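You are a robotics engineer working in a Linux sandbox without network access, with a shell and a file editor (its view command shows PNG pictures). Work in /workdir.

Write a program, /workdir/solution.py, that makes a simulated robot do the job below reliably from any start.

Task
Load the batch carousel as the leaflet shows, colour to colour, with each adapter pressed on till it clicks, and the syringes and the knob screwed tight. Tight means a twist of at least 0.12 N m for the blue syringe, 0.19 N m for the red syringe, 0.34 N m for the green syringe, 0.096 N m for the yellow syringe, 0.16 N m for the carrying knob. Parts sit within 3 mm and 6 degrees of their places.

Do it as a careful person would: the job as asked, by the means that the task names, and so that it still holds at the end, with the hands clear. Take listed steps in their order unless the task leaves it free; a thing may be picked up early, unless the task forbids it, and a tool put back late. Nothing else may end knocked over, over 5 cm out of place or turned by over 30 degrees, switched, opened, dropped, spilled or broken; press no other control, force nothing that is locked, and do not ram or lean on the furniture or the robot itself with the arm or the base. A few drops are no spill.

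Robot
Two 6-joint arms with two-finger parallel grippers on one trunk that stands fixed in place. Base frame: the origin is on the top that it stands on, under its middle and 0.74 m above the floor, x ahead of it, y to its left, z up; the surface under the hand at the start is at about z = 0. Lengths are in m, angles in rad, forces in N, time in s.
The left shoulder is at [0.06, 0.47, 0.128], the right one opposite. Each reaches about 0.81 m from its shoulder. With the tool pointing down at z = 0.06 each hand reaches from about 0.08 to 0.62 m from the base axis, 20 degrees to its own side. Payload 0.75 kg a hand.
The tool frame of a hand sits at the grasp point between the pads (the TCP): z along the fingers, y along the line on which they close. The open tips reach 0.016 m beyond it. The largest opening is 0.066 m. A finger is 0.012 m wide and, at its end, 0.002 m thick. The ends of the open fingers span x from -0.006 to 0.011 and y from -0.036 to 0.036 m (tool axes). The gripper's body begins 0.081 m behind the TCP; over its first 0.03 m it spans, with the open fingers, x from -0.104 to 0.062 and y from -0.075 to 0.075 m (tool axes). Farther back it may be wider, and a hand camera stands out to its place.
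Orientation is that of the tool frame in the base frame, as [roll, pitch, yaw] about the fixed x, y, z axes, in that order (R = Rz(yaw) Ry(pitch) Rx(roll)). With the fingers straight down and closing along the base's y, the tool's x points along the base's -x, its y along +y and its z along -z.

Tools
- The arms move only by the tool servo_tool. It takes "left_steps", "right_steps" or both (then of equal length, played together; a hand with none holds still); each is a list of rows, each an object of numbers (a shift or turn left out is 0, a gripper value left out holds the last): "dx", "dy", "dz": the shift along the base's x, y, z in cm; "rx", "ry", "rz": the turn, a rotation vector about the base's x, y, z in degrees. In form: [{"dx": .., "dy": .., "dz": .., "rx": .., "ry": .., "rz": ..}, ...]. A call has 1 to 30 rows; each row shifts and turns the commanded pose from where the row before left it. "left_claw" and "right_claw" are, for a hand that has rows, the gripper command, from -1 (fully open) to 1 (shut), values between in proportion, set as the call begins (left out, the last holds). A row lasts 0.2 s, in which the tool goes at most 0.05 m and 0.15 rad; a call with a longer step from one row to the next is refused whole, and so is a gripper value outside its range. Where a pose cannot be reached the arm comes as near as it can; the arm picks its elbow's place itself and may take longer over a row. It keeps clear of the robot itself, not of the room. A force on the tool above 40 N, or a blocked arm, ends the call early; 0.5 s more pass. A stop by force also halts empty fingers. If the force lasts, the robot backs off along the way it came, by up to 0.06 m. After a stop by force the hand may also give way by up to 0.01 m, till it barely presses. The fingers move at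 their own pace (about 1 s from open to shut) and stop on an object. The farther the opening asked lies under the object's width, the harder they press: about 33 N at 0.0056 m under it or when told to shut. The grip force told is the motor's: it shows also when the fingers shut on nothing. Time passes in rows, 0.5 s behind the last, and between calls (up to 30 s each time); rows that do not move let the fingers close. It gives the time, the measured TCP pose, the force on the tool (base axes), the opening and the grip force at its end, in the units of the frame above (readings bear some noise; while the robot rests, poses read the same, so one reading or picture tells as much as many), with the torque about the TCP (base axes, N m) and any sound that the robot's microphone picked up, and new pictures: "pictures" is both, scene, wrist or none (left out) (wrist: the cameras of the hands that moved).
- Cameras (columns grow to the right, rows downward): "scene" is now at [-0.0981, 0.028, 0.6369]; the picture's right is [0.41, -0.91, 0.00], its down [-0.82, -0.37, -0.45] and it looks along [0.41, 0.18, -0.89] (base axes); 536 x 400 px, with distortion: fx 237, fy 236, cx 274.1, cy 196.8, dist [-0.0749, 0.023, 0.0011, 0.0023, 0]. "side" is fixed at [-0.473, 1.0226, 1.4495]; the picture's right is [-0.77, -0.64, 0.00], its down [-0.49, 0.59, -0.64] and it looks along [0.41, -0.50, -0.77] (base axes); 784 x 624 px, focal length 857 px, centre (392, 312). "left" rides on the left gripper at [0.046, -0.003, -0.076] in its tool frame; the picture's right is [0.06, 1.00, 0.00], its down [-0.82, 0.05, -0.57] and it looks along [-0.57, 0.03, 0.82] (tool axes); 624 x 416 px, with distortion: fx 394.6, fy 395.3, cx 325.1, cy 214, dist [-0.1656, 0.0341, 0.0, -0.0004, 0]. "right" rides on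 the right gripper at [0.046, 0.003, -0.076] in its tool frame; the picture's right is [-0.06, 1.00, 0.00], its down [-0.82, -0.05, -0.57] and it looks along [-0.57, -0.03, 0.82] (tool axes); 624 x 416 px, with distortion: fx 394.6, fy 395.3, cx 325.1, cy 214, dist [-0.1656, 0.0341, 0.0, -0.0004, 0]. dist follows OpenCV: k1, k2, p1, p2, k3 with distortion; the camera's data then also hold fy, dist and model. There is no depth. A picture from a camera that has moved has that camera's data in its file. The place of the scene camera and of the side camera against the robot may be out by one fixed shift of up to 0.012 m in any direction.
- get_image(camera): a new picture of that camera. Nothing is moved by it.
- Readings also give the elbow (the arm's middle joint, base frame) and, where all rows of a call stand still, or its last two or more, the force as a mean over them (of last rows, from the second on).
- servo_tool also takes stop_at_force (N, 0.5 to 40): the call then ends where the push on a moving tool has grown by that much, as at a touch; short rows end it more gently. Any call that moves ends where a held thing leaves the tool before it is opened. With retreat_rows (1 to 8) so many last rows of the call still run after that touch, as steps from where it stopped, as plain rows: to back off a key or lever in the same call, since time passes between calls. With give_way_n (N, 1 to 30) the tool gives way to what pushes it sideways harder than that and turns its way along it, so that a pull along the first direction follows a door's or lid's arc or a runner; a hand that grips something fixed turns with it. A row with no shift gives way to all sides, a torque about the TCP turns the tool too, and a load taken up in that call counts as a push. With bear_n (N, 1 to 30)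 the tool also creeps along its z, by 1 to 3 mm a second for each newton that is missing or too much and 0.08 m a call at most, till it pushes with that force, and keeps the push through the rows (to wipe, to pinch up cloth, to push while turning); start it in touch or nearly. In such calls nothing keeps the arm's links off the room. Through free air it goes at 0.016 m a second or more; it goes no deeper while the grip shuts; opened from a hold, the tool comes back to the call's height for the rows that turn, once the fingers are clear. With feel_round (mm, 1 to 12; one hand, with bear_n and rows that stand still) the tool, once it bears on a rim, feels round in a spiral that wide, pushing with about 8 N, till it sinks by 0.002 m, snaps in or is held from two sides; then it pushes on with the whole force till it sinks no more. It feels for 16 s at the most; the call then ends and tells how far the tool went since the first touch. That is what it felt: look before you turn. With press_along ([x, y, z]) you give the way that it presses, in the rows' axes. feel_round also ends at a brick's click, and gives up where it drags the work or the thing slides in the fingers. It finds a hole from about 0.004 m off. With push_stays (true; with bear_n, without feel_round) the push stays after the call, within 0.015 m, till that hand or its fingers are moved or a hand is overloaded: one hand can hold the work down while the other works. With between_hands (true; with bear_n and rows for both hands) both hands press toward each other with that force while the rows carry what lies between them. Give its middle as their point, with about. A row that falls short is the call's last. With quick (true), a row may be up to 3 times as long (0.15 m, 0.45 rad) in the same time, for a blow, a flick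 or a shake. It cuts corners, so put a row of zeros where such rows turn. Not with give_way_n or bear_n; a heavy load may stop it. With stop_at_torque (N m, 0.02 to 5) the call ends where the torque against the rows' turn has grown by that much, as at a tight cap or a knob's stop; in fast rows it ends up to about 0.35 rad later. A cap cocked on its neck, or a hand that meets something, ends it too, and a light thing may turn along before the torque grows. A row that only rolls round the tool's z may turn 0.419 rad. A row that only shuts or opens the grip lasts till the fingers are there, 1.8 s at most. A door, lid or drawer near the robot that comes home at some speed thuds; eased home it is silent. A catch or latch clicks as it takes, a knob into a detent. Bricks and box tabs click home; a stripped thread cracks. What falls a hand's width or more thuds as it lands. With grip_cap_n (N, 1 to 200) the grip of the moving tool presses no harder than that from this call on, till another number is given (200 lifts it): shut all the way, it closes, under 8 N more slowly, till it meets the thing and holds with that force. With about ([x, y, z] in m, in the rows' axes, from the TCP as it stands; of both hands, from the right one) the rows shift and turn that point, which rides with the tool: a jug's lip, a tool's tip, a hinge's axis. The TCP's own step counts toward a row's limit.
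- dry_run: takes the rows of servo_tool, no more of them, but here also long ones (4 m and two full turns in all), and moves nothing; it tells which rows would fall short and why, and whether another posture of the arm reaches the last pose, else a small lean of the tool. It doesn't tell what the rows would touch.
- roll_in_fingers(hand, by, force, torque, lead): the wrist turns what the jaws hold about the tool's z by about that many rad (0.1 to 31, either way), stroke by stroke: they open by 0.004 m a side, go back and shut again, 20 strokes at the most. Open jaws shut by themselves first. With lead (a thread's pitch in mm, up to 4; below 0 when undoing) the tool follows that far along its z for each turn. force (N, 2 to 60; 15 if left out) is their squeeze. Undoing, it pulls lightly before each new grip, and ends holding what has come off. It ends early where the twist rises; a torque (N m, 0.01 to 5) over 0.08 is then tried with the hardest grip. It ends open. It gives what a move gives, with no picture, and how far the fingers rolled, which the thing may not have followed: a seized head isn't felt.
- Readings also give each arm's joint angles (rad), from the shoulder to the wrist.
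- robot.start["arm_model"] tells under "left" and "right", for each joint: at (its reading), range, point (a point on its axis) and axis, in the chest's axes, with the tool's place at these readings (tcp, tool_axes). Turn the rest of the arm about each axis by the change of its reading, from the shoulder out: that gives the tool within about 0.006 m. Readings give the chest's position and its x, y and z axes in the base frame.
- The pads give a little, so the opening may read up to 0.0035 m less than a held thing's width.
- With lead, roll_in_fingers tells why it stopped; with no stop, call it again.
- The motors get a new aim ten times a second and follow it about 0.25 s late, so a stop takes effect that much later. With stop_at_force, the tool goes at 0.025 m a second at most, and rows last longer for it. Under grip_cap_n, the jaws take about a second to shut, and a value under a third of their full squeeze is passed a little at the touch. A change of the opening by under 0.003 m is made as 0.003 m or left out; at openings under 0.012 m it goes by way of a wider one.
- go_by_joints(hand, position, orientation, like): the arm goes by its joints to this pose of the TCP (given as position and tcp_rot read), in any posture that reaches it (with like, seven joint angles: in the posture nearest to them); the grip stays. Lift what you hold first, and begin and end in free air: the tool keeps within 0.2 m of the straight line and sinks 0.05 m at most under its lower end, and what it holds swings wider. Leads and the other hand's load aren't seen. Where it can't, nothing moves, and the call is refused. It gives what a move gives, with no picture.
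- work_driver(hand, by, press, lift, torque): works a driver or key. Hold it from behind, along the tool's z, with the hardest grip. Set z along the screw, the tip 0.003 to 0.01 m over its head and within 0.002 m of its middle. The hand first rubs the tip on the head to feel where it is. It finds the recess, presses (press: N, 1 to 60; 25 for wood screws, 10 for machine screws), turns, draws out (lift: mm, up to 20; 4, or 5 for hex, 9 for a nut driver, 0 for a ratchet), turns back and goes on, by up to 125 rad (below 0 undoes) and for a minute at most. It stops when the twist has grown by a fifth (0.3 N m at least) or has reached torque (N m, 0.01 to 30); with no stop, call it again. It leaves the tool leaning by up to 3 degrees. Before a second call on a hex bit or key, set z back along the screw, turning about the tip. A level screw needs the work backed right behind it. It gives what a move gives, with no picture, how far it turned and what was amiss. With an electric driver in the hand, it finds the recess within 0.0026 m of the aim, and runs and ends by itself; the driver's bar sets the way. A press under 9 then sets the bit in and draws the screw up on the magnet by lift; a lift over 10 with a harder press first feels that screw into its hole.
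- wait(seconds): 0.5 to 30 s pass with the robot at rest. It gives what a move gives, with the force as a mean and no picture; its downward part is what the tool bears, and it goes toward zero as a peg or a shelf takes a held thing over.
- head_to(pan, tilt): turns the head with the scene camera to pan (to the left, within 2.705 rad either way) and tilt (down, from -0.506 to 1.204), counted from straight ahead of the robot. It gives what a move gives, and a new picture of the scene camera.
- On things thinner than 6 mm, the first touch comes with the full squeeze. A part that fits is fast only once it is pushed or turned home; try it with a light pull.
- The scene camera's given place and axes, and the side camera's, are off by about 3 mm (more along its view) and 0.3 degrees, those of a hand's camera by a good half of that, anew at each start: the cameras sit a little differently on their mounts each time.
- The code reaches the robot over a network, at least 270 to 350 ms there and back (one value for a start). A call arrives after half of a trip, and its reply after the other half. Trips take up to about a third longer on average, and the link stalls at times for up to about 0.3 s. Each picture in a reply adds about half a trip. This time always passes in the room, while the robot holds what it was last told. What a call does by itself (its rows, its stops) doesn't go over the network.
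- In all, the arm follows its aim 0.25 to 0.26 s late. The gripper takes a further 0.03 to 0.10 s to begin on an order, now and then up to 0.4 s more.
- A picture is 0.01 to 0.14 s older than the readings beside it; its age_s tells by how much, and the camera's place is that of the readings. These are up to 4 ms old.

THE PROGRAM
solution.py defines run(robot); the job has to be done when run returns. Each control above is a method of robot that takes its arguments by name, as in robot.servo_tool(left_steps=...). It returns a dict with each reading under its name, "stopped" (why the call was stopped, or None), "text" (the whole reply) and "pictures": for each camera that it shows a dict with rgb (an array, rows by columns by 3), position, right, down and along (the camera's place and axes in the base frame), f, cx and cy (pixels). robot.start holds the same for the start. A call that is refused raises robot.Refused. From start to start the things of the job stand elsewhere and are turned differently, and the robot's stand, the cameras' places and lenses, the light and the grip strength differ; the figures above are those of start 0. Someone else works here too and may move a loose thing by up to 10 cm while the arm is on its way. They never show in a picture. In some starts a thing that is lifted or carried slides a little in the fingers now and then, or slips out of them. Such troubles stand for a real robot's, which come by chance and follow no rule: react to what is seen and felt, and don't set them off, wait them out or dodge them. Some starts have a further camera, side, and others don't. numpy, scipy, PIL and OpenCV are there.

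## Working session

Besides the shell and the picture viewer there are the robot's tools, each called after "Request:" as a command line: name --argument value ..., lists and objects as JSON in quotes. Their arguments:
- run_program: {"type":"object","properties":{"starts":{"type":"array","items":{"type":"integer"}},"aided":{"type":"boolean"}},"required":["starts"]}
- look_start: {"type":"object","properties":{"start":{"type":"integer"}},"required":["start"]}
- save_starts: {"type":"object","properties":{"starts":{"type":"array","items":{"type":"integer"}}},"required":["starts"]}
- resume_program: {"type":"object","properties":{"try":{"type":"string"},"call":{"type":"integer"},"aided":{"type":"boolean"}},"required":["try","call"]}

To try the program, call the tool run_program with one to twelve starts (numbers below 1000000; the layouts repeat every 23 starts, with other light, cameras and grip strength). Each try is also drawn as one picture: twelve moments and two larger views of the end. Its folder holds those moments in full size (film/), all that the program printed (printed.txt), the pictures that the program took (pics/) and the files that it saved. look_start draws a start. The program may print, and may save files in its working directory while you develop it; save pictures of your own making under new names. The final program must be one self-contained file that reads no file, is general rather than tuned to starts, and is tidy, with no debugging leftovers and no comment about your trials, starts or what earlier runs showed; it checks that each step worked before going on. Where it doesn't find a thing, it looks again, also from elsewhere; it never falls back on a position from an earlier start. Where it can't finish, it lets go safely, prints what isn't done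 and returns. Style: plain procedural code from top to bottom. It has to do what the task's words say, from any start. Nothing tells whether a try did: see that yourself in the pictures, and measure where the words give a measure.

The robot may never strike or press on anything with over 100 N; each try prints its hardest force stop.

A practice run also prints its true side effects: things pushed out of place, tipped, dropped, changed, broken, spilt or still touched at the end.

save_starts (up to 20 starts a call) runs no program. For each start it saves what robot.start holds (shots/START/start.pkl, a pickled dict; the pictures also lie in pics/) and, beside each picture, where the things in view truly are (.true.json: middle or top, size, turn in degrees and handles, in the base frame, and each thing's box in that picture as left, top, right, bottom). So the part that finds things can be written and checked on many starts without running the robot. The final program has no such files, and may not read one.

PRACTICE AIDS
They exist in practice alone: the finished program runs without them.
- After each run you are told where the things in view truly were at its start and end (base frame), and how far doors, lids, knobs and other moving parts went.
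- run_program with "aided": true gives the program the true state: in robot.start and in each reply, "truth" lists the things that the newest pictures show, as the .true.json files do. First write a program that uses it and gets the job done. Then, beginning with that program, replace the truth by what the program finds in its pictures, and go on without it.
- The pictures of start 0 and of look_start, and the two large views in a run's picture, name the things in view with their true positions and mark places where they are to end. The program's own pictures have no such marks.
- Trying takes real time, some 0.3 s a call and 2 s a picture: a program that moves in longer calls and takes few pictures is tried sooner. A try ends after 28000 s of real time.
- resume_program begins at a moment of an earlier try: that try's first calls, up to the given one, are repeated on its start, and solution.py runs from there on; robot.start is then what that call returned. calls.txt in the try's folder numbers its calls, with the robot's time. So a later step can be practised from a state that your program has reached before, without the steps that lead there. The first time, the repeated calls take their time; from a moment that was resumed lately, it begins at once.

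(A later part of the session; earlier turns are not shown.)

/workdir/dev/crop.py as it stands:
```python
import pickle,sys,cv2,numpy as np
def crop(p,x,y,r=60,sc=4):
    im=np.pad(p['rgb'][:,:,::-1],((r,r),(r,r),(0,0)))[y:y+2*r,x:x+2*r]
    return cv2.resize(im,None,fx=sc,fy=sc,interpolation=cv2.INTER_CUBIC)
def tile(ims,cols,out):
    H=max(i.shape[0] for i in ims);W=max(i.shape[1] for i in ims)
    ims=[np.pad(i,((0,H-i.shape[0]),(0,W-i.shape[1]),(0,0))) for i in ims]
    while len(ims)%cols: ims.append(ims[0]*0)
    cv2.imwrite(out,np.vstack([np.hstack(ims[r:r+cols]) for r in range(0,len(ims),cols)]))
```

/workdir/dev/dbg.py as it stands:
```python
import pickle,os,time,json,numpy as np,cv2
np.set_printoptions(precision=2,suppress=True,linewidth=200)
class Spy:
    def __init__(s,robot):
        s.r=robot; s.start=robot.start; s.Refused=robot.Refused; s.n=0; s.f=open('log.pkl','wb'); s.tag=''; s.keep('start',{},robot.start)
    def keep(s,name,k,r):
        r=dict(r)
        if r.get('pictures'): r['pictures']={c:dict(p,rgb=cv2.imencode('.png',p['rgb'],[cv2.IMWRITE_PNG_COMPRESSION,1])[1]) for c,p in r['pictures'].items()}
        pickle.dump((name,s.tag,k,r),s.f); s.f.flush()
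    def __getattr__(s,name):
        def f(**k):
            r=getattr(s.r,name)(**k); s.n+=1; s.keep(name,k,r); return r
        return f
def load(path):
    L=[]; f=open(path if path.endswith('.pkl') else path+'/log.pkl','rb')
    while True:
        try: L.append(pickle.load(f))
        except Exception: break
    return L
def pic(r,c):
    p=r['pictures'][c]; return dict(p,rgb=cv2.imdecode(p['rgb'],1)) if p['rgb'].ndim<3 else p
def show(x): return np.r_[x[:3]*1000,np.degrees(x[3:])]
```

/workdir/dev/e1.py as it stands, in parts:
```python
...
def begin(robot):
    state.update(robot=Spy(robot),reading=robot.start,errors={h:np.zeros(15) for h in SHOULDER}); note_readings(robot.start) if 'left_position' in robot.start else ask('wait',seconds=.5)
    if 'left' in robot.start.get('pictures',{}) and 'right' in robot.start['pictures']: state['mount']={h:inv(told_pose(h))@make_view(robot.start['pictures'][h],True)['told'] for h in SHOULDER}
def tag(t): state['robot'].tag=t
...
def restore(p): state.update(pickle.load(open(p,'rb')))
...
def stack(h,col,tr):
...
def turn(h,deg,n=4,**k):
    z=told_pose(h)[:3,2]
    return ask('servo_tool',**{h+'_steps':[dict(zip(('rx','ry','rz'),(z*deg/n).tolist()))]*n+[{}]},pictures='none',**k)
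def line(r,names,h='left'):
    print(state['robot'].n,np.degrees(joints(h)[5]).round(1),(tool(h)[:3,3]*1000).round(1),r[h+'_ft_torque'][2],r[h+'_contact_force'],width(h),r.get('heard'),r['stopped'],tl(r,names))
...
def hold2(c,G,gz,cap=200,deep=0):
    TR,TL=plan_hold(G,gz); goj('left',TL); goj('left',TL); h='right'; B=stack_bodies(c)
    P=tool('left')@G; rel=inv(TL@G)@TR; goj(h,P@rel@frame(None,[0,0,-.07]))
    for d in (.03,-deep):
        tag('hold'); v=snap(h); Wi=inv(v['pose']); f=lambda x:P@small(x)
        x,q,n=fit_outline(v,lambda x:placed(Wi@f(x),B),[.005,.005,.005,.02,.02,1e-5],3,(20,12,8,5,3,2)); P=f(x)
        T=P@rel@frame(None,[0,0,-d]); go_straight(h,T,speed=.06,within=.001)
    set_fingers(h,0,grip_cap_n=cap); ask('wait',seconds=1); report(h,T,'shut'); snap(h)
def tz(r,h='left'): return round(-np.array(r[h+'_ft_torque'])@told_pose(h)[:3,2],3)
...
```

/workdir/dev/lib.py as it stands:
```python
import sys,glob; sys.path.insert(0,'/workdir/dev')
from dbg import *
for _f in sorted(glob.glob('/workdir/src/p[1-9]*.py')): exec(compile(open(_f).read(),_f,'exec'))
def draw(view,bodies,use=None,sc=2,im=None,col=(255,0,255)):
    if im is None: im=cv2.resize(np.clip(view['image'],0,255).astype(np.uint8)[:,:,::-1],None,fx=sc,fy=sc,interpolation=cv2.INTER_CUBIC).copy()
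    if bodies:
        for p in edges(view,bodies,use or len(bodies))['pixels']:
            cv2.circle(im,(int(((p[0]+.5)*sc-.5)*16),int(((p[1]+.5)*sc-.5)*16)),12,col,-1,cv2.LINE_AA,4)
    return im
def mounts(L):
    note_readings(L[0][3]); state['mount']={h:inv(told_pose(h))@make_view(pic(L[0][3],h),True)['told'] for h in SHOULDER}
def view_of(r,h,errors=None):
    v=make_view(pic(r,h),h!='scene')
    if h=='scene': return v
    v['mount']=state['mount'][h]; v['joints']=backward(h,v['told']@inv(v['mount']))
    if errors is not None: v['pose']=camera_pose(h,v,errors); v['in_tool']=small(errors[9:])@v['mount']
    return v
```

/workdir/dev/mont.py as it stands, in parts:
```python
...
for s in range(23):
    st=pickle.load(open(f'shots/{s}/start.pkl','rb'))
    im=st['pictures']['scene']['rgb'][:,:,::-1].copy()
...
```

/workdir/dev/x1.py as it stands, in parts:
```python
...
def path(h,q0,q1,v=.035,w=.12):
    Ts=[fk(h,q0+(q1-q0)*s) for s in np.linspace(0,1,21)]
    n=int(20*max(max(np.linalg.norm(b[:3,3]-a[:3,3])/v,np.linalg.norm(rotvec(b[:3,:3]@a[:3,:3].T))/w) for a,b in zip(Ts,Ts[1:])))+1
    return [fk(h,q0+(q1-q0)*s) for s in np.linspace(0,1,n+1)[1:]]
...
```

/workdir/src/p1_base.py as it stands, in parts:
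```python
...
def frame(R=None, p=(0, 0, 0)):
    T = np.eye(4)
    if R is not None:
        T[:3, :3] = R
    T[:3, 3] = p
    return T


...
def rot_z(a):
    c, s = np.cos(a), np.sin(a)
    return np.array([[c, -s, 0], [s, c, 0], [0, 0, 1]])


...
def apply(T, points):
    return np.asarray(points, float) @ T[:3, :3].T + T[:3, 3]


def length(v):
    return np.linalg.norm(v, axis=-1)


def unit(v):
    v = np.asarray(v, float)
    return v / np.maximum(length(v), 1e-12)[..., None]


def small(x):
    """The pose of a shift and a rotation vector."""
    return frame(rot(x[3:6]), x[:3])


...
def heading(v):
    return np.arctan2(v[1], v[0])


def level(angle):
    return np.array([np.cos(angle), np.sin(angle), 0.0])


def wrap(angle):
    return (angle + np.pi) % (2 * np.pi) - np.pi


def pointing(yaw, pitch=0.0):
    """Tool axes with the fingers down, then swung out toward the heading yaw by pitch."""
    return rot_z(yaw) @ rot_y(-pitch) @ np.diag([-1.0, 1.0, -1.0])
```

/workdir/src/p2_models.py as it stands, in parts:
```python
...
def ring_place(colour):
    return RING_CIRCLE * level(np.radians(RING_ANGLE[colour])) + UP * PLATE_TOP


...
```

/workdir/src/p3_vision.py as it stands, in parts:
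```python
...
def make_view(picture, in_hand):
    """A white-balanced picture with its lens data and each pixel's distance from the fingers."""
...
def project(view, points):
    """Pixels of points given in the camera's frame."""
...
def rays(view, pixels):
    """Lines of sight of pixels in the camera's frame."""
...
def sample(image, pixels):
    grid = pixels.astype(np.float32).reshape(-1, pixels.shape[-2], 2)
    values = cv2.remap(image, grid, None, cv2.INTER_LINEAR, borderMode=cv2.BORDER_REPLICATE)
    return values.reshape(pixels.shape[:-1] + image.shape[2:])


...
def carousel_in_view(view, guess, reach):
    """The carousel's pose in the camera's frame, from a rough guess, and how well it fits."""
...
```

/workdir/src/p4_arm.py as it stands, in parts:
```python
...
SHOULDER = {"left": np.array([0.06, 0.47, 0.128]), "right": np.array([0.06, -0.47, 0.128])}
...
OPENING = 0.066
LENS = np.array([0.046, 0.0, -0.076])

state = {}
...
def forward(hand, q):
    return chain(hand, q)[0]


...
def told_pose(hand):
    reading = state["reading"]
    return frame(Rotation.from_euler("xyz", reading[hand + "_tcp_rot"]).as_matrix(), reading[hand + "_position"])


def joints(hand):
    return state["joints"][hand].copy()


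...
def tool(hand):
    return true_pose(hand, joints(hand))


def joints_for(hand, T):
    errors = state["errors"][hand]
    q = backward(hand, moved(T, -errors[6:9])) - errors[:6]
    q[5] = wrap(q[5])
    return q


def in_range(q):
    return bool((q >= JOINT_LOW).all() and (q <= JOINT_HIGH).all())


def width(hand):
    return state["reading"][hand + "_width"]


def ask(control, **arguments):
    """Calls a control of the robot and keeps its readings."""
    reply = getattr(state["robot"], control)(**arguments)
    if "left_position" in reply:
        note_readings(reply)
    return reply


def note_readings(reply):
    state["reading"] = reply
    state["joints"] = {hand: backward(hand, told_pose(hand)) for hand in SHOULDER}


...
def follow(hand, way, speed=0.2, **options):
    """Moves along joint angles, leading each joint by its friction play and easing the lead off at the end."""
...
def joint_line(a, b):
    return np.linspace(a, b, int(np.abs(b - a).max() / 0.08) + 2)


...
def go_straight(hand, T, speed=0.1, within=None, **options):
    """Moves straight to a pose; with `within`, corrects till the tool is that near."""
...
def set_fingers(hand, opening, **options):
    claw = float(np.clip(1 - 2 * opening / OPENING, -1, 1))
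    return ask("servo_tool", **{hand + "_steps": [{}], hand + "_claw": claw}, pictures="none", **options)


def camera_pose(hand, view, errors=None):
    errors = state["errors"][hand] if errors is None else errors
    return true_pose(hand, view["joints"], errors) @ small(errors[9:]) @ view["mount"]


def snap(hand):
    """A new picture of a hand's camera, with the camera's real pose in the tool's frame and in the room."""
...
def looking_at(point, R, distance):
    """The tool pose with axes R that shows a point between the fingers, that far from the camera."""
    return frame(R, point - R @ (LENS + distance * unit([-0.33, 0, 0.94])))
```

```bash
cd /workdir; python3 - <<'E'
import sys,pickle; sys.path.insert(0,'dev')
from crop import *
ims=[]
for s in range(23):
    S=pickle.load(open(f'shots/{s}/start.pkl','rb'))
    if 'side' in S['pictures']:
        im=S['pictures']['side']['rgb'][:,:,::-1][90:520,100:620].copy()
        im=cv2.resize(im,None,fx=.72,fy=.72,interpolation=cv2.INTER_AREA); cv2.putText(im,str(s),(3,16),0,.6,(0,255,255),2); ims.append(im)
    else: print('no side',s)
tile(ims,5,'v/m.png')
E
```

```text
(no output)
```

View /workdir/v/m.png

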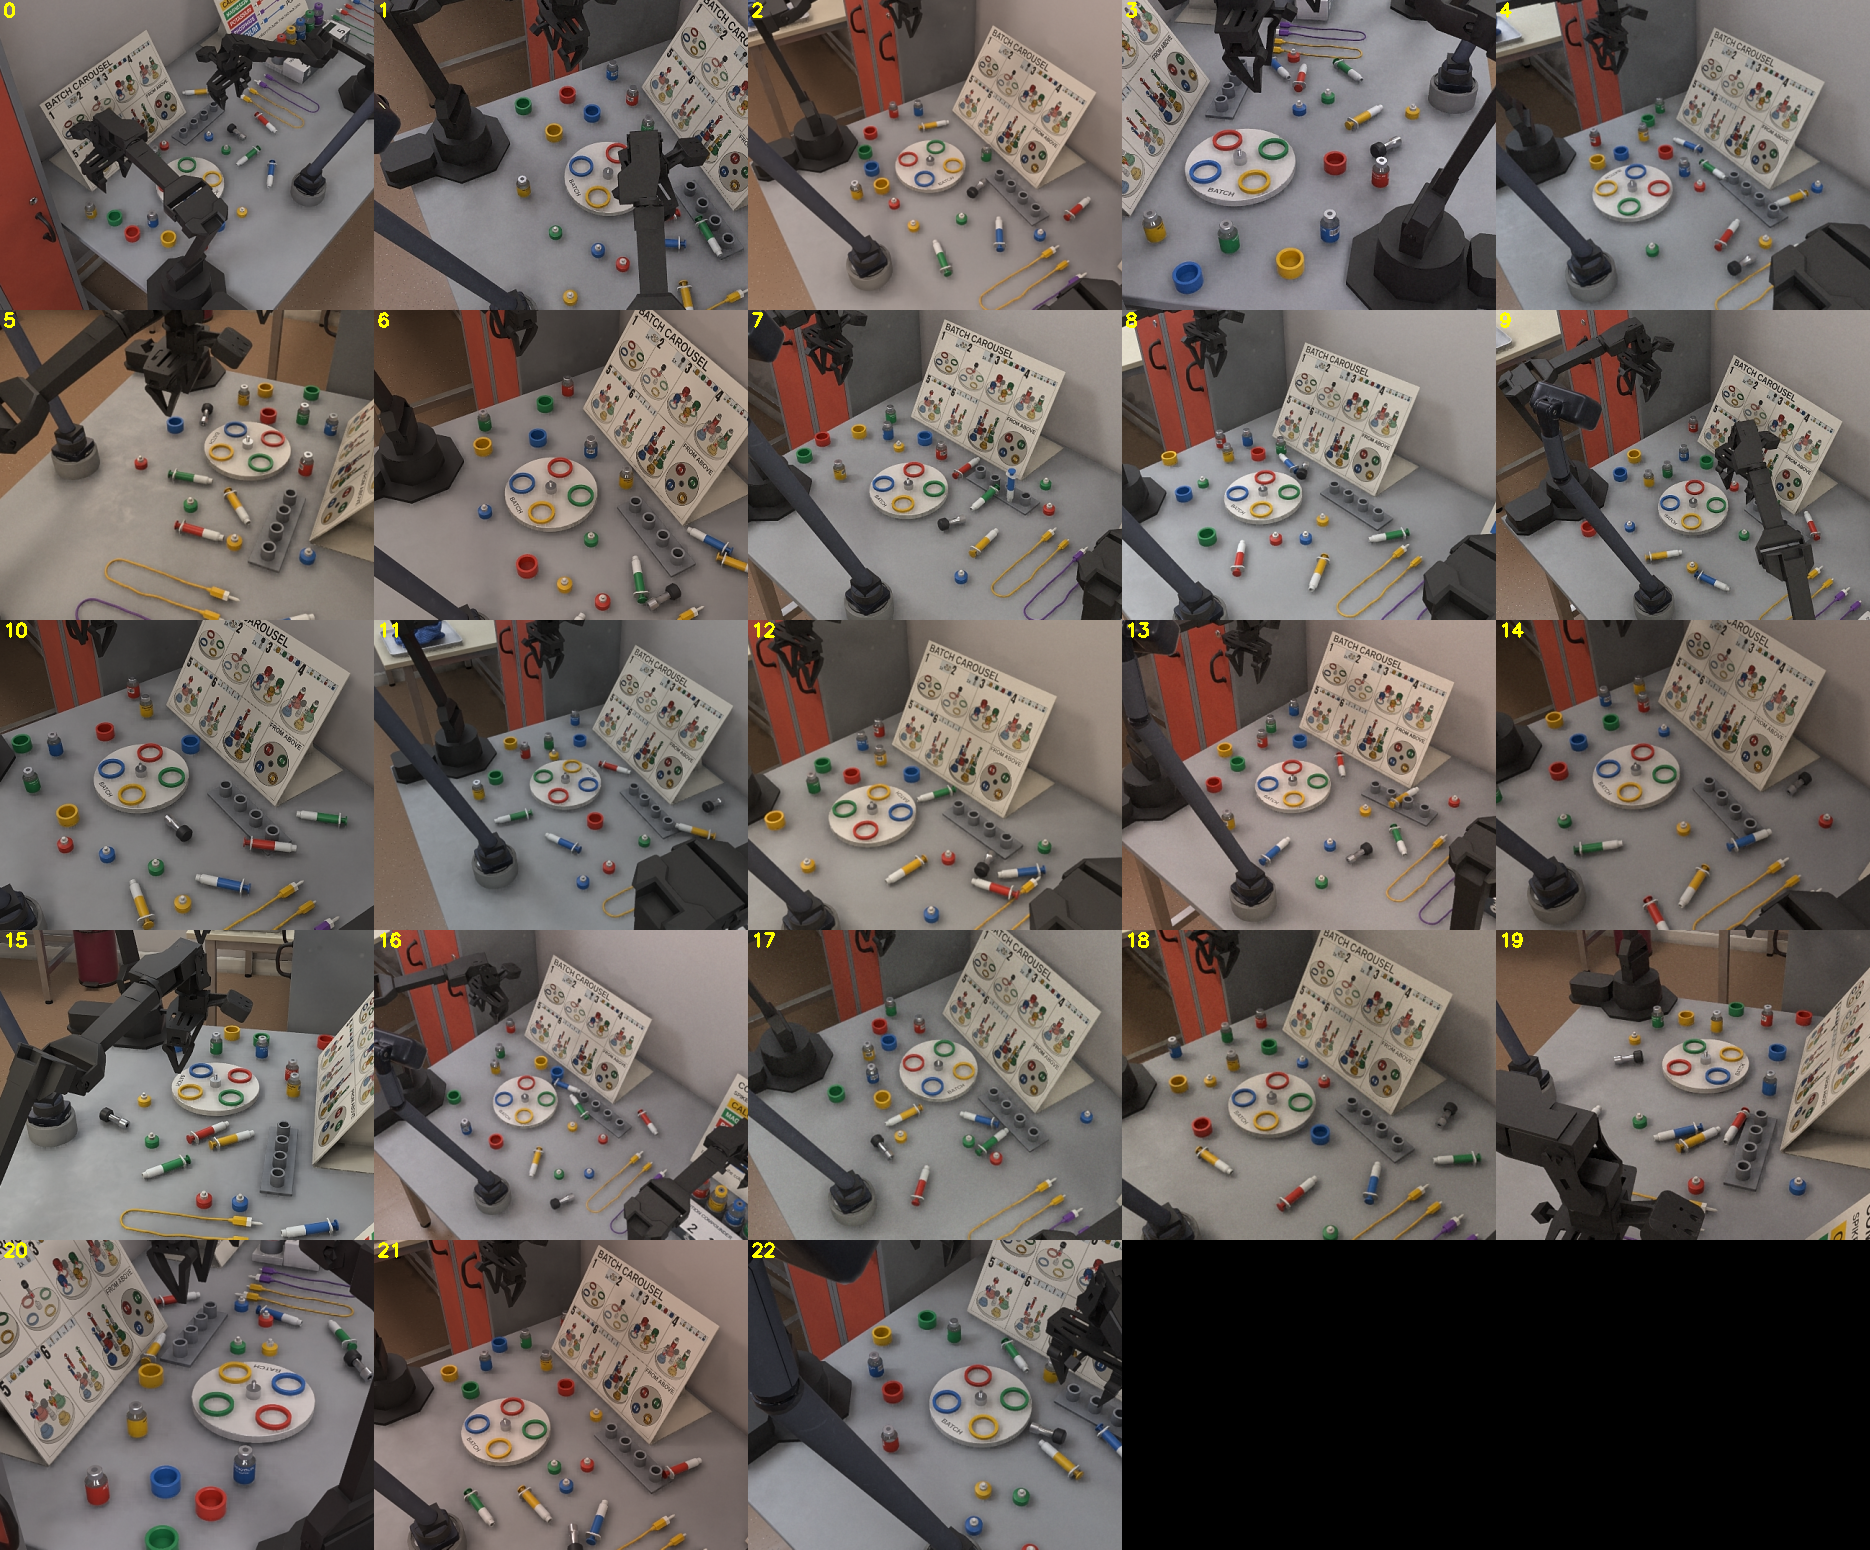

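```bash
cd /workdir; cat > solution.py <<'E'
import sys; sys.path.insert(0,'/workdir/dev')
from e1 import *
def phi():
    T=frame(pointing(-1.2),[.2,.12,.27]); q=joints_for('left',T); q[5]=-1.5; follow('left',joint_line(joints('left'),q))
    ask('get_image',camera='scene'); d=[]; tq=[]
    for k in range(12):
        r=turn('left',3.37,2); t={t['name']:t for t in r['truth']}; tq.append(tz(r))
        d.append(np.degrees(wrap(np.radians(t['green vial adapter']['yaw']-t['green syringe']['yaw']))))
    print('PHI',np.mean(d).round(2),np.std(d).round(2),'free torque',np.mean(tq).round(3),np.std(tq).round(3))
def out():
    set_fingers('right',.066); go_straight('right',tool('right')@frame(None,[0,0,-.07])); go_straight('right',tool('right')@frame(None,[0,0,-.05]))
def run(robot):
    begin(robot); restore('/workdir/runs/010_start17/state_35.pkl'); h='left'; G=state['G']
    phi()
    for name,n in (('slow',8),('slow',20),('fast',1),('fast',2),('quick',1)):
        hold2(GREEN,G,-.0144); q0=joints(h)[5]; o=[]
        for k in range(n):
            r=turn(h,2,1) if name=='slow' else turn(h,23.5,1) if name=='fast' else turn(h,25,1,quick=True)
            o.append(f"{np.degrees(joints(h)[5]-q0):.1f}:{tz(r):.2f}:{width('right')*1000:.1f}")
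        print(name,' '.join(o),r['right_grasp_force'],r.get('heard')); out(); phi()
E
```

```text
(no output)
```

Request:
resume_program --try "013_start17" --call 182 --aided true

```text
start 17: the program ran to its end; ended at 746 s after 218 calls; force stops 0; side effects: tc syringe green is still touched; picture: runs/016_start17/film.png
truly, at the start (base frame, m): batch carousel middle [0.362, 0.224, 0.024], turned -1.0 degrees; blue vial cup middle [0.302, 0.377, 0.012], turned 177.0 degrees; blue vial middle [0.208, 0.292, 0.029], turned -136.0 degrees; red vial cup middle [0.311, 0.444, 0.012], turned -176.0 degrees; red vial middle [0.399, 0.378, 0.029], turned -111.0 degrees; green vial cup middle [0.107, 0.296, 0.012], turned 111.0 degrees; green vial middle [0.367, 0.479, 0.029], turned 105.0 degrees; yellow vial cup middle [0.193, 0.216, 0.012], turned -76.0 degrees; yellow vial middle [0.237, 0.366, 0.029], turned -150.0 degrees; blue vial adapter middle [0.579, -0.101, 0.015], turned 72.0 degrees; blue syringe middle [0.358, 0.036, 0.012], turned 123.0 degrees; red vial adapter middle [0.327, -0.076, 0.015], turned -158.0 degrees; red syringe middle [0.148, -0.041, 0.009], turned -47.0 degrees; green vial adapter middle [0.302, -0.002, 0.015], turned 68.0 degrees; green syringe middle [0.348, -0.033, 0.009], turned -81.0 degrees; yellow vial adapter middle [0.176, 0.098, 0.015], turned 169.0 degrees
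truly, at the end (base frame, m): batch carousel middle [0.362, 0.224, 0.024], turned -1.0 degrees; blue vial cup middle [0.302, 0.377, 0.012], turned 177.0 degrees; blue vial middle [0.208, 0.292, 0.029], turned -136.0 degrees; red vial cup middle [0.311, 0.444, 0.012], turned -176.0 degrees; red vial middle [0.399, 0.378, 0.029], turned -111.0 degrees; green vial cup middle [0.408, 0.27, 0.03], turned 142.0 degrees; green vial middle [0.199, 0.115, 0.144], turned 120.0 degrees; yellow vial cup middle [0.193, 0.216, 0.012], turned -76.0 degrees; yellow vial middle [0.237, 0.366, 0.029], turned -150.0 degrees; blue vial adapter middle [0.579, -0.101, 0.015], turned 72.0 degrees; blue syringe middle [0.358, 0.036, 0.012], turned 123.0 degrees; red vial adapter middle [0.327, -0.076, 0.015], turned -158.0 degrees; red syringe middle [0.148, -0.041, 0.009], turned -47.0 degrees; green vial adapter middle [0.197, 0.115, 0.178], turned 147.0 degrees; green syringe middle [0.194, 0.117, 0.235], turned -19.0 degrees; yellow vial adapter middle [0.176, 0.098, 0.015], turned 169.0 degrees
PHI 143.58 0.49 free torque 0.009 0.025
hold 0.8200588311895167 (0.25, 0.0, 120, 55) [-1.25 -0.07  1.59  0.09  1.05 -1.5 ] [ 0.89  0.24  1.64  1.04  1.09 -1.61]
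shut 31 err [ 1.01  0.54  1.32  0.36 -0.21  0.16] F [6.3, 7.2, 0.8] w 0.0255 None
slow 1.5:0.09:25.5 3.3:0.12:25.5 4.7:0.23:25.5 6.8:0.25:25.5 8.6:0.36:25.5 10.0:0.37:25.5 12.0:0.35:25.5 14.3:0.43:25.5 32.1 None
PHI 155.83 0.37 free torque 0.017 0.023
hold 0.8200588311895167 (0.25, 0.0, 120, 55) [-1.25 -0.07  1.59  0.09  1.05 -1.5 ] [ 0.89  0.24  1.64  1.04  1.09 -1.61]
shut 74 err [ 0.8  -0.24 -0.14  0.14  0.07 -0.  ] F [1.3, 1.1, 1.2] w 0.0255 None
slow 0.6:0.29:25.5 2.4:0.42:25.3 4.6:0.35:25.3 6.0:0.38:25.1 7.1:0.56:25.1 9.6:0.55:25.1 11.3:0.50:25.1 15.0:0.36:24.9 16.0:0.40:24.9 18.5:0.35:24.7 20.4:0.41:24.5 21.9:0.50:24.5 24.5:0.44:24.5 26.4:0.45:24.3 28.0:0.47:24.3 30.0:0.57:24.3 32.8:0.43:24.3 35.3:0.38:24.3 37.5:0.33:24.1 39.8:0.27:23.9 32.9 None
PHI 162.58 0.49 free torque 0.002 0.028
hold 0.8200588311895167 (0.25, 0.0, 120, 55) [-1.25 -0.07  1.59  0.09  1.05 -1.5 ] [ 0.89  0.24  1.64  1.04  1.09 -1.61]
shut 129 err [-1.69  0.22 -0.25  0.11  0.22 -0.05] F [-0.8, -0.6, 0.2] w 0.0251 None
fast 21.9:0.37:24.3 33.0 None
PHI 162.67 0.47 free torque 0.005 0.027
hold 0.8200588311895167 (0.25, 0.0, 120, 55) [-1.25 -0.07  1.59  0.09  1.05 -1.5 ] [ 0.89  0.24  1.64  1.04  1.09 -1.61]
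shut 162 err [ 0.17 -0.48 -1.35 -0.34 -0.25 -0.  ] F [-1.4, -1.0, -0.9] w 0.0251 None
fast 21.6:0.36:24.3 45.9:0.31:23.8 32.6 None
PHI 165.75 0.43 free torque 0.022 0.034
hold 0.8200588311895167 (0.25, 0.0, 120, 55) [-1.25 -0.07  1.59  0.09  1.05 -1.5 ] [ 0.89  0.24  1.64  1.04  1.09 -1.61]
shut 199 err [-1.98  0.41 -0.3  -0.01 -0.08  0.27] F [2.0, 1.4, 0.3] w 0.0249 None
quick 23.4:0.28:24.3 32.6 None
PHI 165.58 0.49 free torque -0.004 0.024
```

```bash
cd /workdir; cat > dev/a14.py <<'E'
from lib import *
from crop import *
ims=[]
for s,h in ((5,'right'),(15,'right'),(1,'right'),(0,'right'),(3,'right'),(11,'left')):
    S=pickle.load(open(f'shots/{s}/start.pkl','rb')); note_readings(S); v=make_view(S['pictures']['side'],False); T=inv(v['told'])@told_pose(h)
    c=project(v,apply(T,[0,0,-.08])).astype(int); sc=2.5; r=120
    im=np.pad(S['pictures']['side']['rgb'][:,:,::-1],((r,r),(r,r),(0,0)))[max(c[1],0):max(c[1],0)+2*r,c[0]:c[0]+2*r]
    im=cv2.resize((255*(im/255.)**.55).astype(np.uint8),None,fx=sc,fy=sc,interpolation=cv2.INTER_CUBIC)
    def P(p): return tuple(((project(v,apply(T,p))-[c[0],max(c[1],0)]+r)*sc).astype(int).tolist())
    B=[[-.104,-.075,-.081],[.062,-.075,-.081],[.062,.075,-.081],[-.104,.075,-.081]]
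    for a,b in zip(B,B[1:]+B[:1]): cv2.line(im,P(a),P(b),(0,255,255),1)
    for y in(-.034,.034): cv2.circle(im,P([0,y,.016]),3,(0,0,255),-1)
    cv2.circle(im,P(LENS),3,(0,255,0),-1); cv2.circle(im,P([0,0,-.2]),3,(255,0,0),-1); ims.append(im)
tile(ims,3,'v/m.png')
E
python3 dev/a14.py
```

```text
(no output)
```

View /workdir/v/m.png

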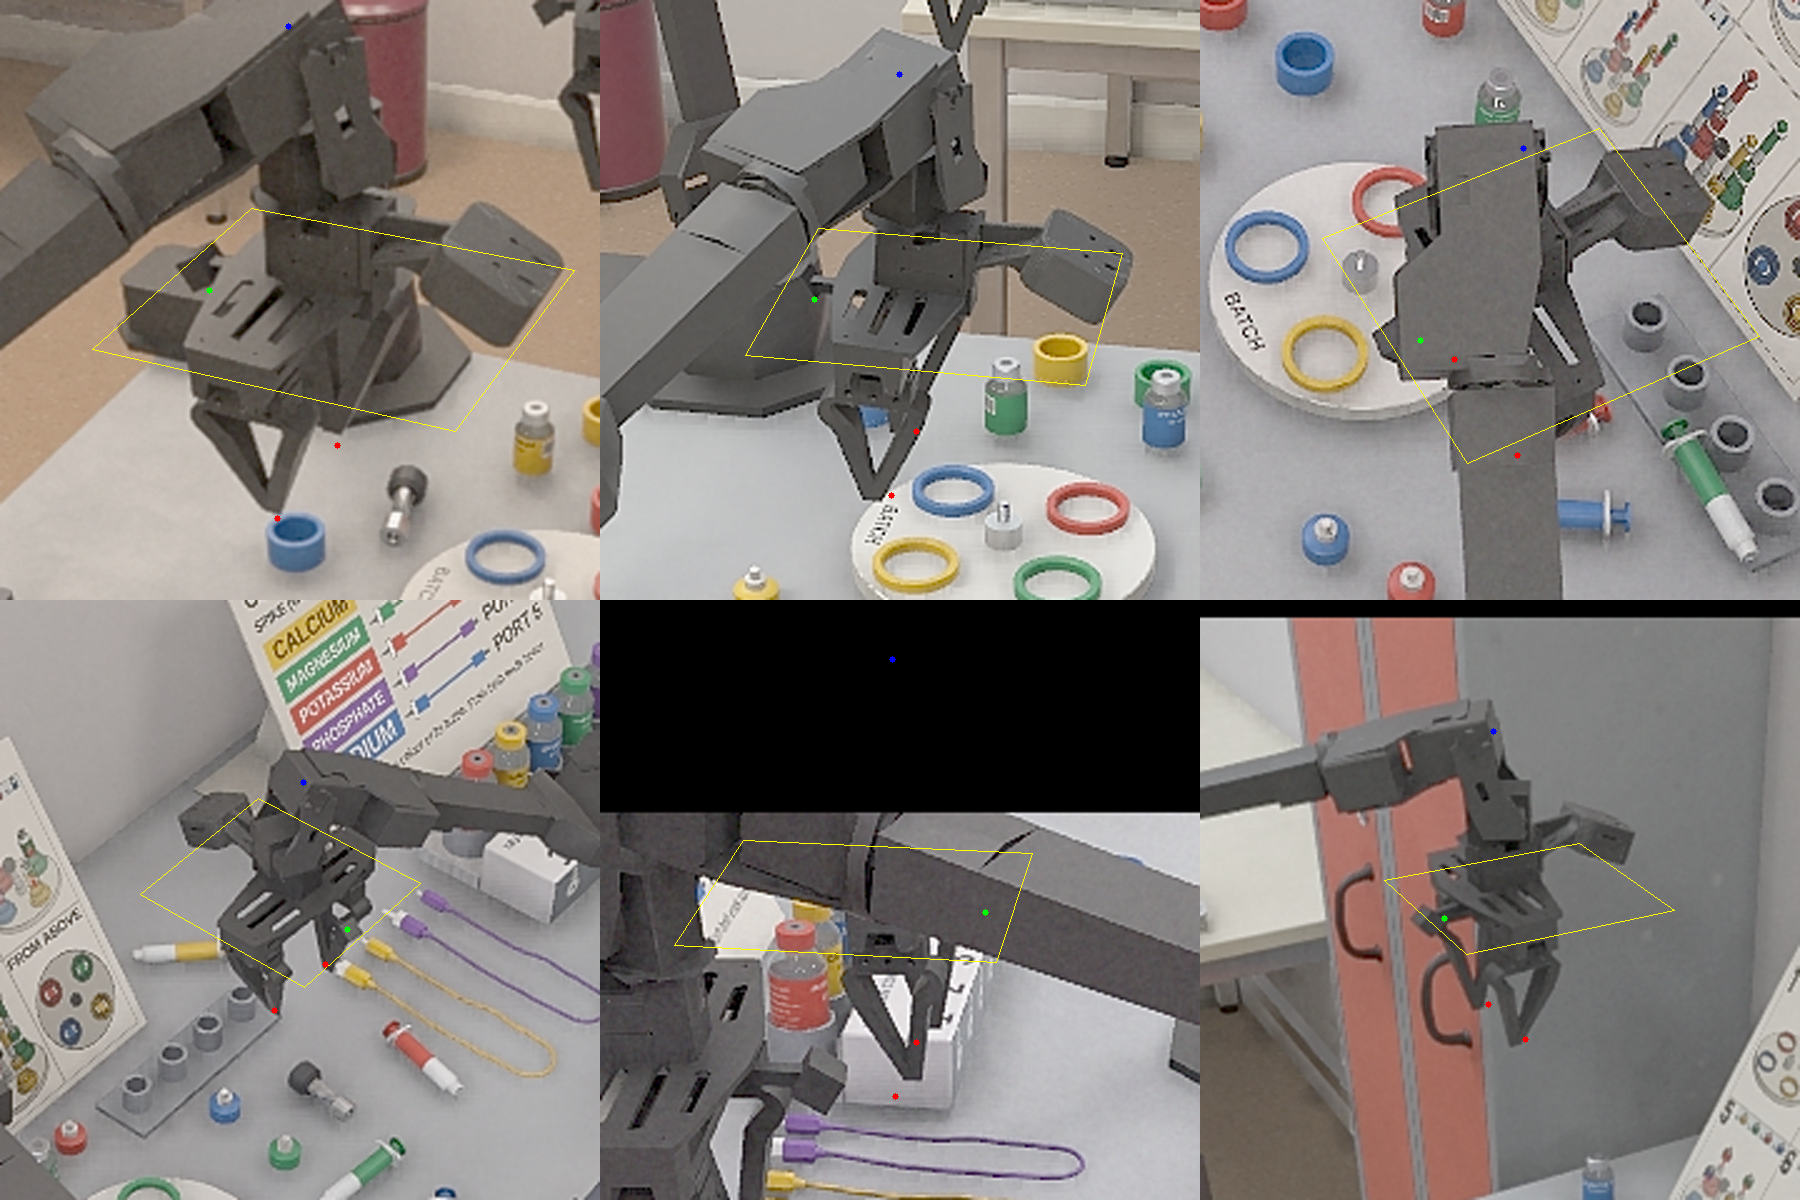

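```bash
cd /workdir; cat > src/p5_find.py <<'E'
# ---------------------------------------------------------------- finding things in pictures

def colour_mask(image, c):
    """Where a picture shows one of the four paints."""
    tint = image - image.mean(-1, keepdims=True)
    strength = length(tint)
    return (tint @ unit(TINT[c]) > 0.93 * strength) & (strength > 0.28 * image.mean(-1) + 6)


def on_level(view, pixels, height):
    """Where lines of sight meet a level."""
    sights, eye = rays(view, pixels) @ view["pose"][:3, :3].T, view["pose"][:3, 3]
    return eye + sights * (height - eye[2]) / np.minimum(sights[..., 2:], -1e-3)


def find_carousel(view):
    """The carousel's pose from its four rings anywhere in a picture, or None."""
    cell, xs, ys = 0.003, np.arange(-0.1, 0.8, 0.003), np.arange(-0.6, 0.8, 0.003)
    places = np.stack(np.broadcast_arrays(xs[:, None], ys[None], PLATE_TOP + 0.005), -1)
    plan = sample(view["image"], project(view, apply(inv(view["pose"]), places)))
    radius = np.hypot(*np.mgrid[-12:13, -12:13]) * cell
    ring, hole = np.abs(radius - 0.025) < 0.003, radius < 0.016
    rings = {colour: cv2.filter2D(colour_mask(plan, c).astype(np.float32), -1, ring / ring.sum() - hole / hole.sum())
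             for colour, c in COLOURS.items()}
    best, pose = 0.0, None
    for yaw in np.radians(np.arange(0, 360, 4)):
        score = sum(np.roll(np.maximum(rings[colour], 0), -np.rint(rot_z(yaw) @ ring_place(colour) / cell)[:2].astype(int),
                            (0, 1)) for colour in COLOURS)
        if score.max() > best:
            i, j = np.unravel_index(score.argmax(), score.shape)
            best, pose = score.max(), frame(rot_z(yaw), [xs[i], ys[j], 0])
    state["dbg"] = best  #DBG
    return pose if best > 1.5 else None
E
cat > dev/a15.py <<'E'
from lib import *
for s in range(23):
    S=pickle.load(open(f'shots/{s}/start.pkl','rb')); v=make_view(S['pictures']['scene'],False); v['pose']=v['told']
    t0=time.time(); C=find_carousel(v); t=[t for t in json.load(open(f'shots/{s}/pics/000_scene.true.json'))['things'] if 'carousel' in t['name']]
    print(s,round(state['dbg'],2),None if C is None or not t else ((C[:2,3]-t[0]['centre'][:2])*1000,np.degrees(wrap(heading(C[:3,0])-np.radians(t[0]['yaw']))).round()),round(time.time()-t0,2),np.array(S['left_position']),np.array(S['right_position']))
E
python3 dev/a15.py
```

```text
0 2.37 (array([3., 1.]), np.float64(2.0)) 0.13 [0.31 0.44 0.25] [0.29 0.01 0.21]
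1 2.46 (array([ 6., -2.]), np.float64(0.0)) 0.13 [0.27 0.32 0.35] [0.29 0.01 0.21]
2 2.78 (array([-4., -4.]), np.float64(0.0)) 0.12 [0.36 0.43 0.32] [ 0.4  -0.47  0.2 ]
3 3.1 (array([-6., -8.]), np.float64(0.0)) 0.12 [0.31 0.37 0.27] [0.29 0.01 0.21]
4 2.44 (array([2., 3.]), np.float64(1.0)) 0.12 [0.29 0.39 0.26] [ 0.4  -0.47  0.2 ]
5 2.75 (array([ 4., -1.]), np.float64(2.0)) 0.13 [0.31 0.37 0.27] [ 0.29 -0.03  0.26]
6 2.44 (array([ 6., -6.]), np.float64(2.0)) 0.12 [0.28 0.36 0.34] [ 0.4  -0.47  0.2 ]
7 3.1 (array([ 0., -1.]), np.float64(0.0)) 0.11 [0.28 0.43 0.28] [ 0.4  -0.47  0.2 ]
8 2.57 (array([-12.,   0.]), np.float64(-1.0)) 0.12 [0.37 0.47 0.28] [ 0.4  -0.47  0.2 ]
9 2.53 (array([-6.,  2.]), np.float64(-2.0)) 0.12 [0.31 0.43 0.28] [0.29 0.01 0.22]
10 3.25 (array([ -1., -10.]), np.float64(0.0)) 0.12 [0.36 0.37 0.25] [ 0.4  -0.47  0.2 ]
11 1.81 (array([-9., -3.]), np.float64(2.0)) 0.12 [0.31 0.34 0.29] [ 0.4  -0.47  0.2 ]
12 2.33 (array([ 7., -5.]), np.float64(-2.0)) 0.12 [0.27 0.39 0.29] [ 0.4  -0.47  0.2 ]
13 1.51 (array([ 2., -6.]), np.float64(-1.0)) 0.13 [0.39 0.43 0.24] [ 0.4  -0.47  0.2 ]
14 2.64 (array([-3.,  2.]), np.float64(2.0)) 0.13 [0.4  0.42 0.25] [ 0.4  -0.47  0.2 ]
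15 2.31 (array([-4., -2.]), np.float64(-2.0)) 0.13 [0.27 0.32 0.34] [ 0.29 -0.    0.21]
16 2.58 (array([0., 2.]), np.float64(-2.0)) 0.13 [0.32 0.35 0.26] [ 0.4  -0.47  0.2 ]
17 1.87 (array([ 3., -5.]), np.float64(1.0)) 0.13 [0.34 0.46 0.27] [ 0.4  -0.47  0.2 ]
18 2.29 (array([ 4., -1.]), np.float64(2.0)) 0.14 [0.35 0.38 0.28] [ 0.4  -0.47  0.2 ]
19 3.29 (array([-1., -5.]), np.float64(0.0)) 0.13 [0.39 0.41 0.27] [ 0.4  -0.47  0.2 ]
20 2.61 (array([ 4., -5.]), np.float64(-1.0)) 0.12 [0.31 0.28 0.28] [ 0.35 -0.03  0.21]
21 1.62 (array([  7., -15.]), np.float64(-2.0)) 0.13 [0.35 0.36 0.24] [ 0.4  -0.47  0.2 ]
22 2.78 (array([ 3., -4.]), np.float64(-2.0)) 0.13 [0.29 0.3  0.32] [ 0.29 -0.01  0.21]
```

```bash
cd /workdir; cat > src/p7_survey.py <<'E'
# ---------------------------------------------------------------- calibration and survey

def over_table(hand, turn, reach, pitch=0):
    """Joint angles that hold a hand high over the table, its arm turned by so many degrees."""
    yaw = np.radians(turn)
    return joints_for(hand, frame(pointing(yaw, np.radians(pitch)), SHOULDER[hand] + reach * level(yaw) + UP * 0.125))


def resting(hand):
    return over_table(hand, 5 if hand == "left" else 35, 0.24)


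def carousel_poses(hand, centre):
    """Tool poses that show the carousel from many sides; the right hand has to look from afar."""
    yaw = heading(centre - SHOULDER[hand])
    if hand == "left":
        return [looking_at(centre, pointing(yaw + np.radians(turn), np.radians(pitch)), distance)
                for turn, pitch, distance in ((0, 0, 0.28), (0, -22, 0.24), (90, -25, 0.25), (90, 20, 0.25),
                                              (0, 20, 0.25), (-90, 20, 0.25), (-90, -25, 0.25))]
    poses = []
    for turn, pitch, spin in ((0, 23, 0), (-15, 26, 60), (0, 36, 0), (12, 26, -60)):
        R = pointing(yaw + np.radians(turn), np.radians(pitch)) @ rot(SIGHT * np.radians(spin))
        choices = [looking_at(centre, R, distance) for distance in np.arange(0.3, 0.6, 0.02)]
        poses += [T for T in choices if in_range(joints_for(hand, T))][:1]
    return poses


def fit_errors(hand, sightings):
    """Fits an arm's errors to sightings of the carousel. The left arm defines the room, so it also places the carousel."""
    if hand == "left":
        spread = np.r_[0, 0.008, 0.008, [0.05] * 3, 0, 0, 0.003, [0.002] * 3, [0.003] * 3, 0.02, 0.02, 0, 0, 0, 0.05]
    else:
        spread = np.r_[0.02, 0.006, 0.006, [0.05] * 3, 0.008, 0.008, 0.003, [0.002] * 3, [0.003] * 3, [0] * 6]
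    noise = np.array([0.0004] * 3 + [0.002] * 3) * (1 if hand == "left" else 2)

    def misses(x):
        carousel = inv(state["carousel"] @ small((x * spread)[15:]))
        return np.array([six(carousel @ camera_pose(hand, view, (x * spread)[:15]) @ T) / noise for view, T in sightings])

    x = least_squares(lambda x: np.r_[misses(x).ravel(), x], np.zeros(21), loss="soft_l1", f_scale=2).x
    state["errors"][hand] = (x * spread)[:15]
    state["carousel"] = state["carousel"] @ small((x * spread)[15:])
    print("calibrated", hand, len(sightings), np.sqrt((misses(x) ** 2).mean(0)), np.degrees(state["errors"][hand][:6]), state["errors"][hand][6:9] * 1000)  #DBG


def calibrate(hand):
    """Finds where a hand and its camera really are against their readings; tells whether that worked."""
    sightings = []
    for T in carousel_poses(hand, state["carousel"][:3, 3] + UP * 0.024):
        follow(hand, joint_line(joints(hand), joints_for(hand, T)))
        tag("cal")  #DBG
        view = snap(hand)
        guess = inv(view["pose"]) @ state["carousel"]
        seen, quality = carousel_in_view(view, guess, 60)
        if quality > 0.65:
            sightings.append(({"joints": view["joints"], "mount": view["mount"]}, seen))
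    if len(sightings) >= 3:
        fit_errors(hand, sightings)
    return len(sightings) >= 3


SURVEY = {"left": [(turn, 0.22, 22) for turn in (10, -12, -34, -56)] + [(turn, 0.22, -12) for turn in (-105, -80, -52, -24, 5)],
          "right": [(turn, 0.33, -12) for turn in (75, 55, 35)] + [(turn, 0.27, 22) for turn in (52, 35, 18)]}
E
python3 - <<'E'
import re
p='/workdir/src/p4_arm.py'; s=open(p).read()
s=s.replace('LENS = np.array([0.046, 0.0, -0.076])','LENS, SIGHT = np.array([0.046, 0.0, -0.076]), unit([-0.33, 0, 0.94])').replace('distance * unit([-0.33, 0, 0.94])','distance * SIGHT')
open(p,'w').write(s)
E
cat >> dev/lib.py <<'E'
def tag(t): state['robot'].tag=t
E
cat > solution.py <<'E'
import sys; sys.path.insert(0,'/workdir/dev')
from e1 import *
def run(robot):
    begin(robot)
    for h in ('right','left'): follow(h,joint_line(joints(h),resting(h)))
    tag('scene'); v=make_view(ask('get_image',camera='scene')['pictures']['scene'],False); v['pose']=v['told']
    state['carousel']=find_carousel(v)
    for h in ('left','right'):
        calibrate(h)
        follow(h,joint_line(joints(h),over_table(h,*SURVEY[h][0])))
        for s in SURVEY[h]:
            follow(h,joint_line(joints(h),over_table(h,*s))); tag('survey'); snap(h)
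        follow(h,joint_line(joints(h),resting(h)))
    pickle.dump({k:v for k,v in state.items() if k not in('robot','reading','joints')},open('state.pkl','wb'))
E
python3 - <<'E'
import sys; sys.path.insert(0,'/workdir/dev')
from lib import *
state['errors']={h:np.zeros(15) for h in SHOULDER}
for h in SURVEY:
    for s in SURVEY[h]:
        q=over_table(h,*s); print(h,s,q,in_range(q),forward(h,q)[:3,3])
for c in ([.386,.284,.024],[.204,.183,.024]):
  for h in SHOULDER:
    for T in carousel_poses(h,np.array(c)):
        P=apply(T,[[-.11,0,-.1],[0,.075,-.09],[0,-.075,-.09],[0,0,.016]]); print(h,in_range(joints_for(h,T)),(P[:,0]-c[0]-.3*P[:,2]).max().round(3),P[:,2].min().round(3),end='; ')
    print()
E
```

```text
left (10, 0.22, 22) [ 0.17 -0.72  2.14  0.    1.34 -0.  ] True [0.28 0.51 0.25]
left (-12, 0.22, 22) [-0.21 -0.72  2.14  0.    1.34  0.  ] True [0.28 0.42 0.25]
left (-34, 0.22, 22) [-0.59 -0.72  2.14 -0.    1.34  0.  ] True [0.24 0.35 0.25]
left (-56, 0.22, 22) [-0.98 -0.72  2.14  0.    1.34 -0.  ] True [0.18 0.29 0.25]
left (-105, 0.22, -12) [-1.83 -0.32  1.84 -0.    1.84  0.  ] True [0.   0.26 0.25]
left (-80, 0.22, -12) [-1.4  -0.32  1.84  0.    1.84  0.  ] True [0.1  0.25 0.25]
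left (-52, 0.22, -12) [-0.91 -0.32  1.84 -0.    1.84  0.  ] True [0.2  0.3  0.25]
left (-24, 0.22, -12) [-0.42 -0.32  1.84 -0.    1.84  0.  ] True [0.26 0.38 0.25]
left (5, 0.22, -12) [ 0.09 -0.32  1.84  0.    1.84  0.  ] True [0.28 0.49 0.25]
right (75, 0.33, -12) [ 1.31  0.04  1.45 -0.    1.86  0.  ] True [ 0.15 -0.15  0.25]
right (55, 0.33, -12) [0.96 0.04 1.45 0.   1.86 0.  ] True [ 0.25 -0.2   0.25]
right (35, 0.33, -12) [ 0.61  0.04  1.45 -0.    1.86  0.  ] True [ 0.33 -0.28  0.25]
right (52, 0.27, 22) [ 0.91 -0.54  2.04 -0.    1.26  0.  ] True [ 0.23 -0.26  0.25]
right (35, 0.27, 22) [ 0.61 -0.54  2.04  0.    1.26  0.  ] True [ 0.28 -0.32  0.25]
right (18, 0.27, 22) [ 0.31 -0.54  2.04 -0.    1.26  0.  ] True [ 0.32 -0.39  0.25]
left True -0.039 0.196; left True 0.075 0.161; left True 0.021 0.17; left True -0.068 0.147; left True -0.105 0.147; left True 0.051 0.147; left True -0.05 0.17; 
right True -0.061 0.168; right True -0.087 0.147; right True -0.088 0.168; 
left True -0.045 0.196; left True 0.016 0.161; left True 0.089 0.17; left True -0.106 0.147; left True -0.061 0.147; left True 0.067 0.147; left True -0.076 0.17; 
right True -0.045 0.179; right True -0.025 0.168; right True -0.044 0.147; right True -0.063 0.168; 
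```

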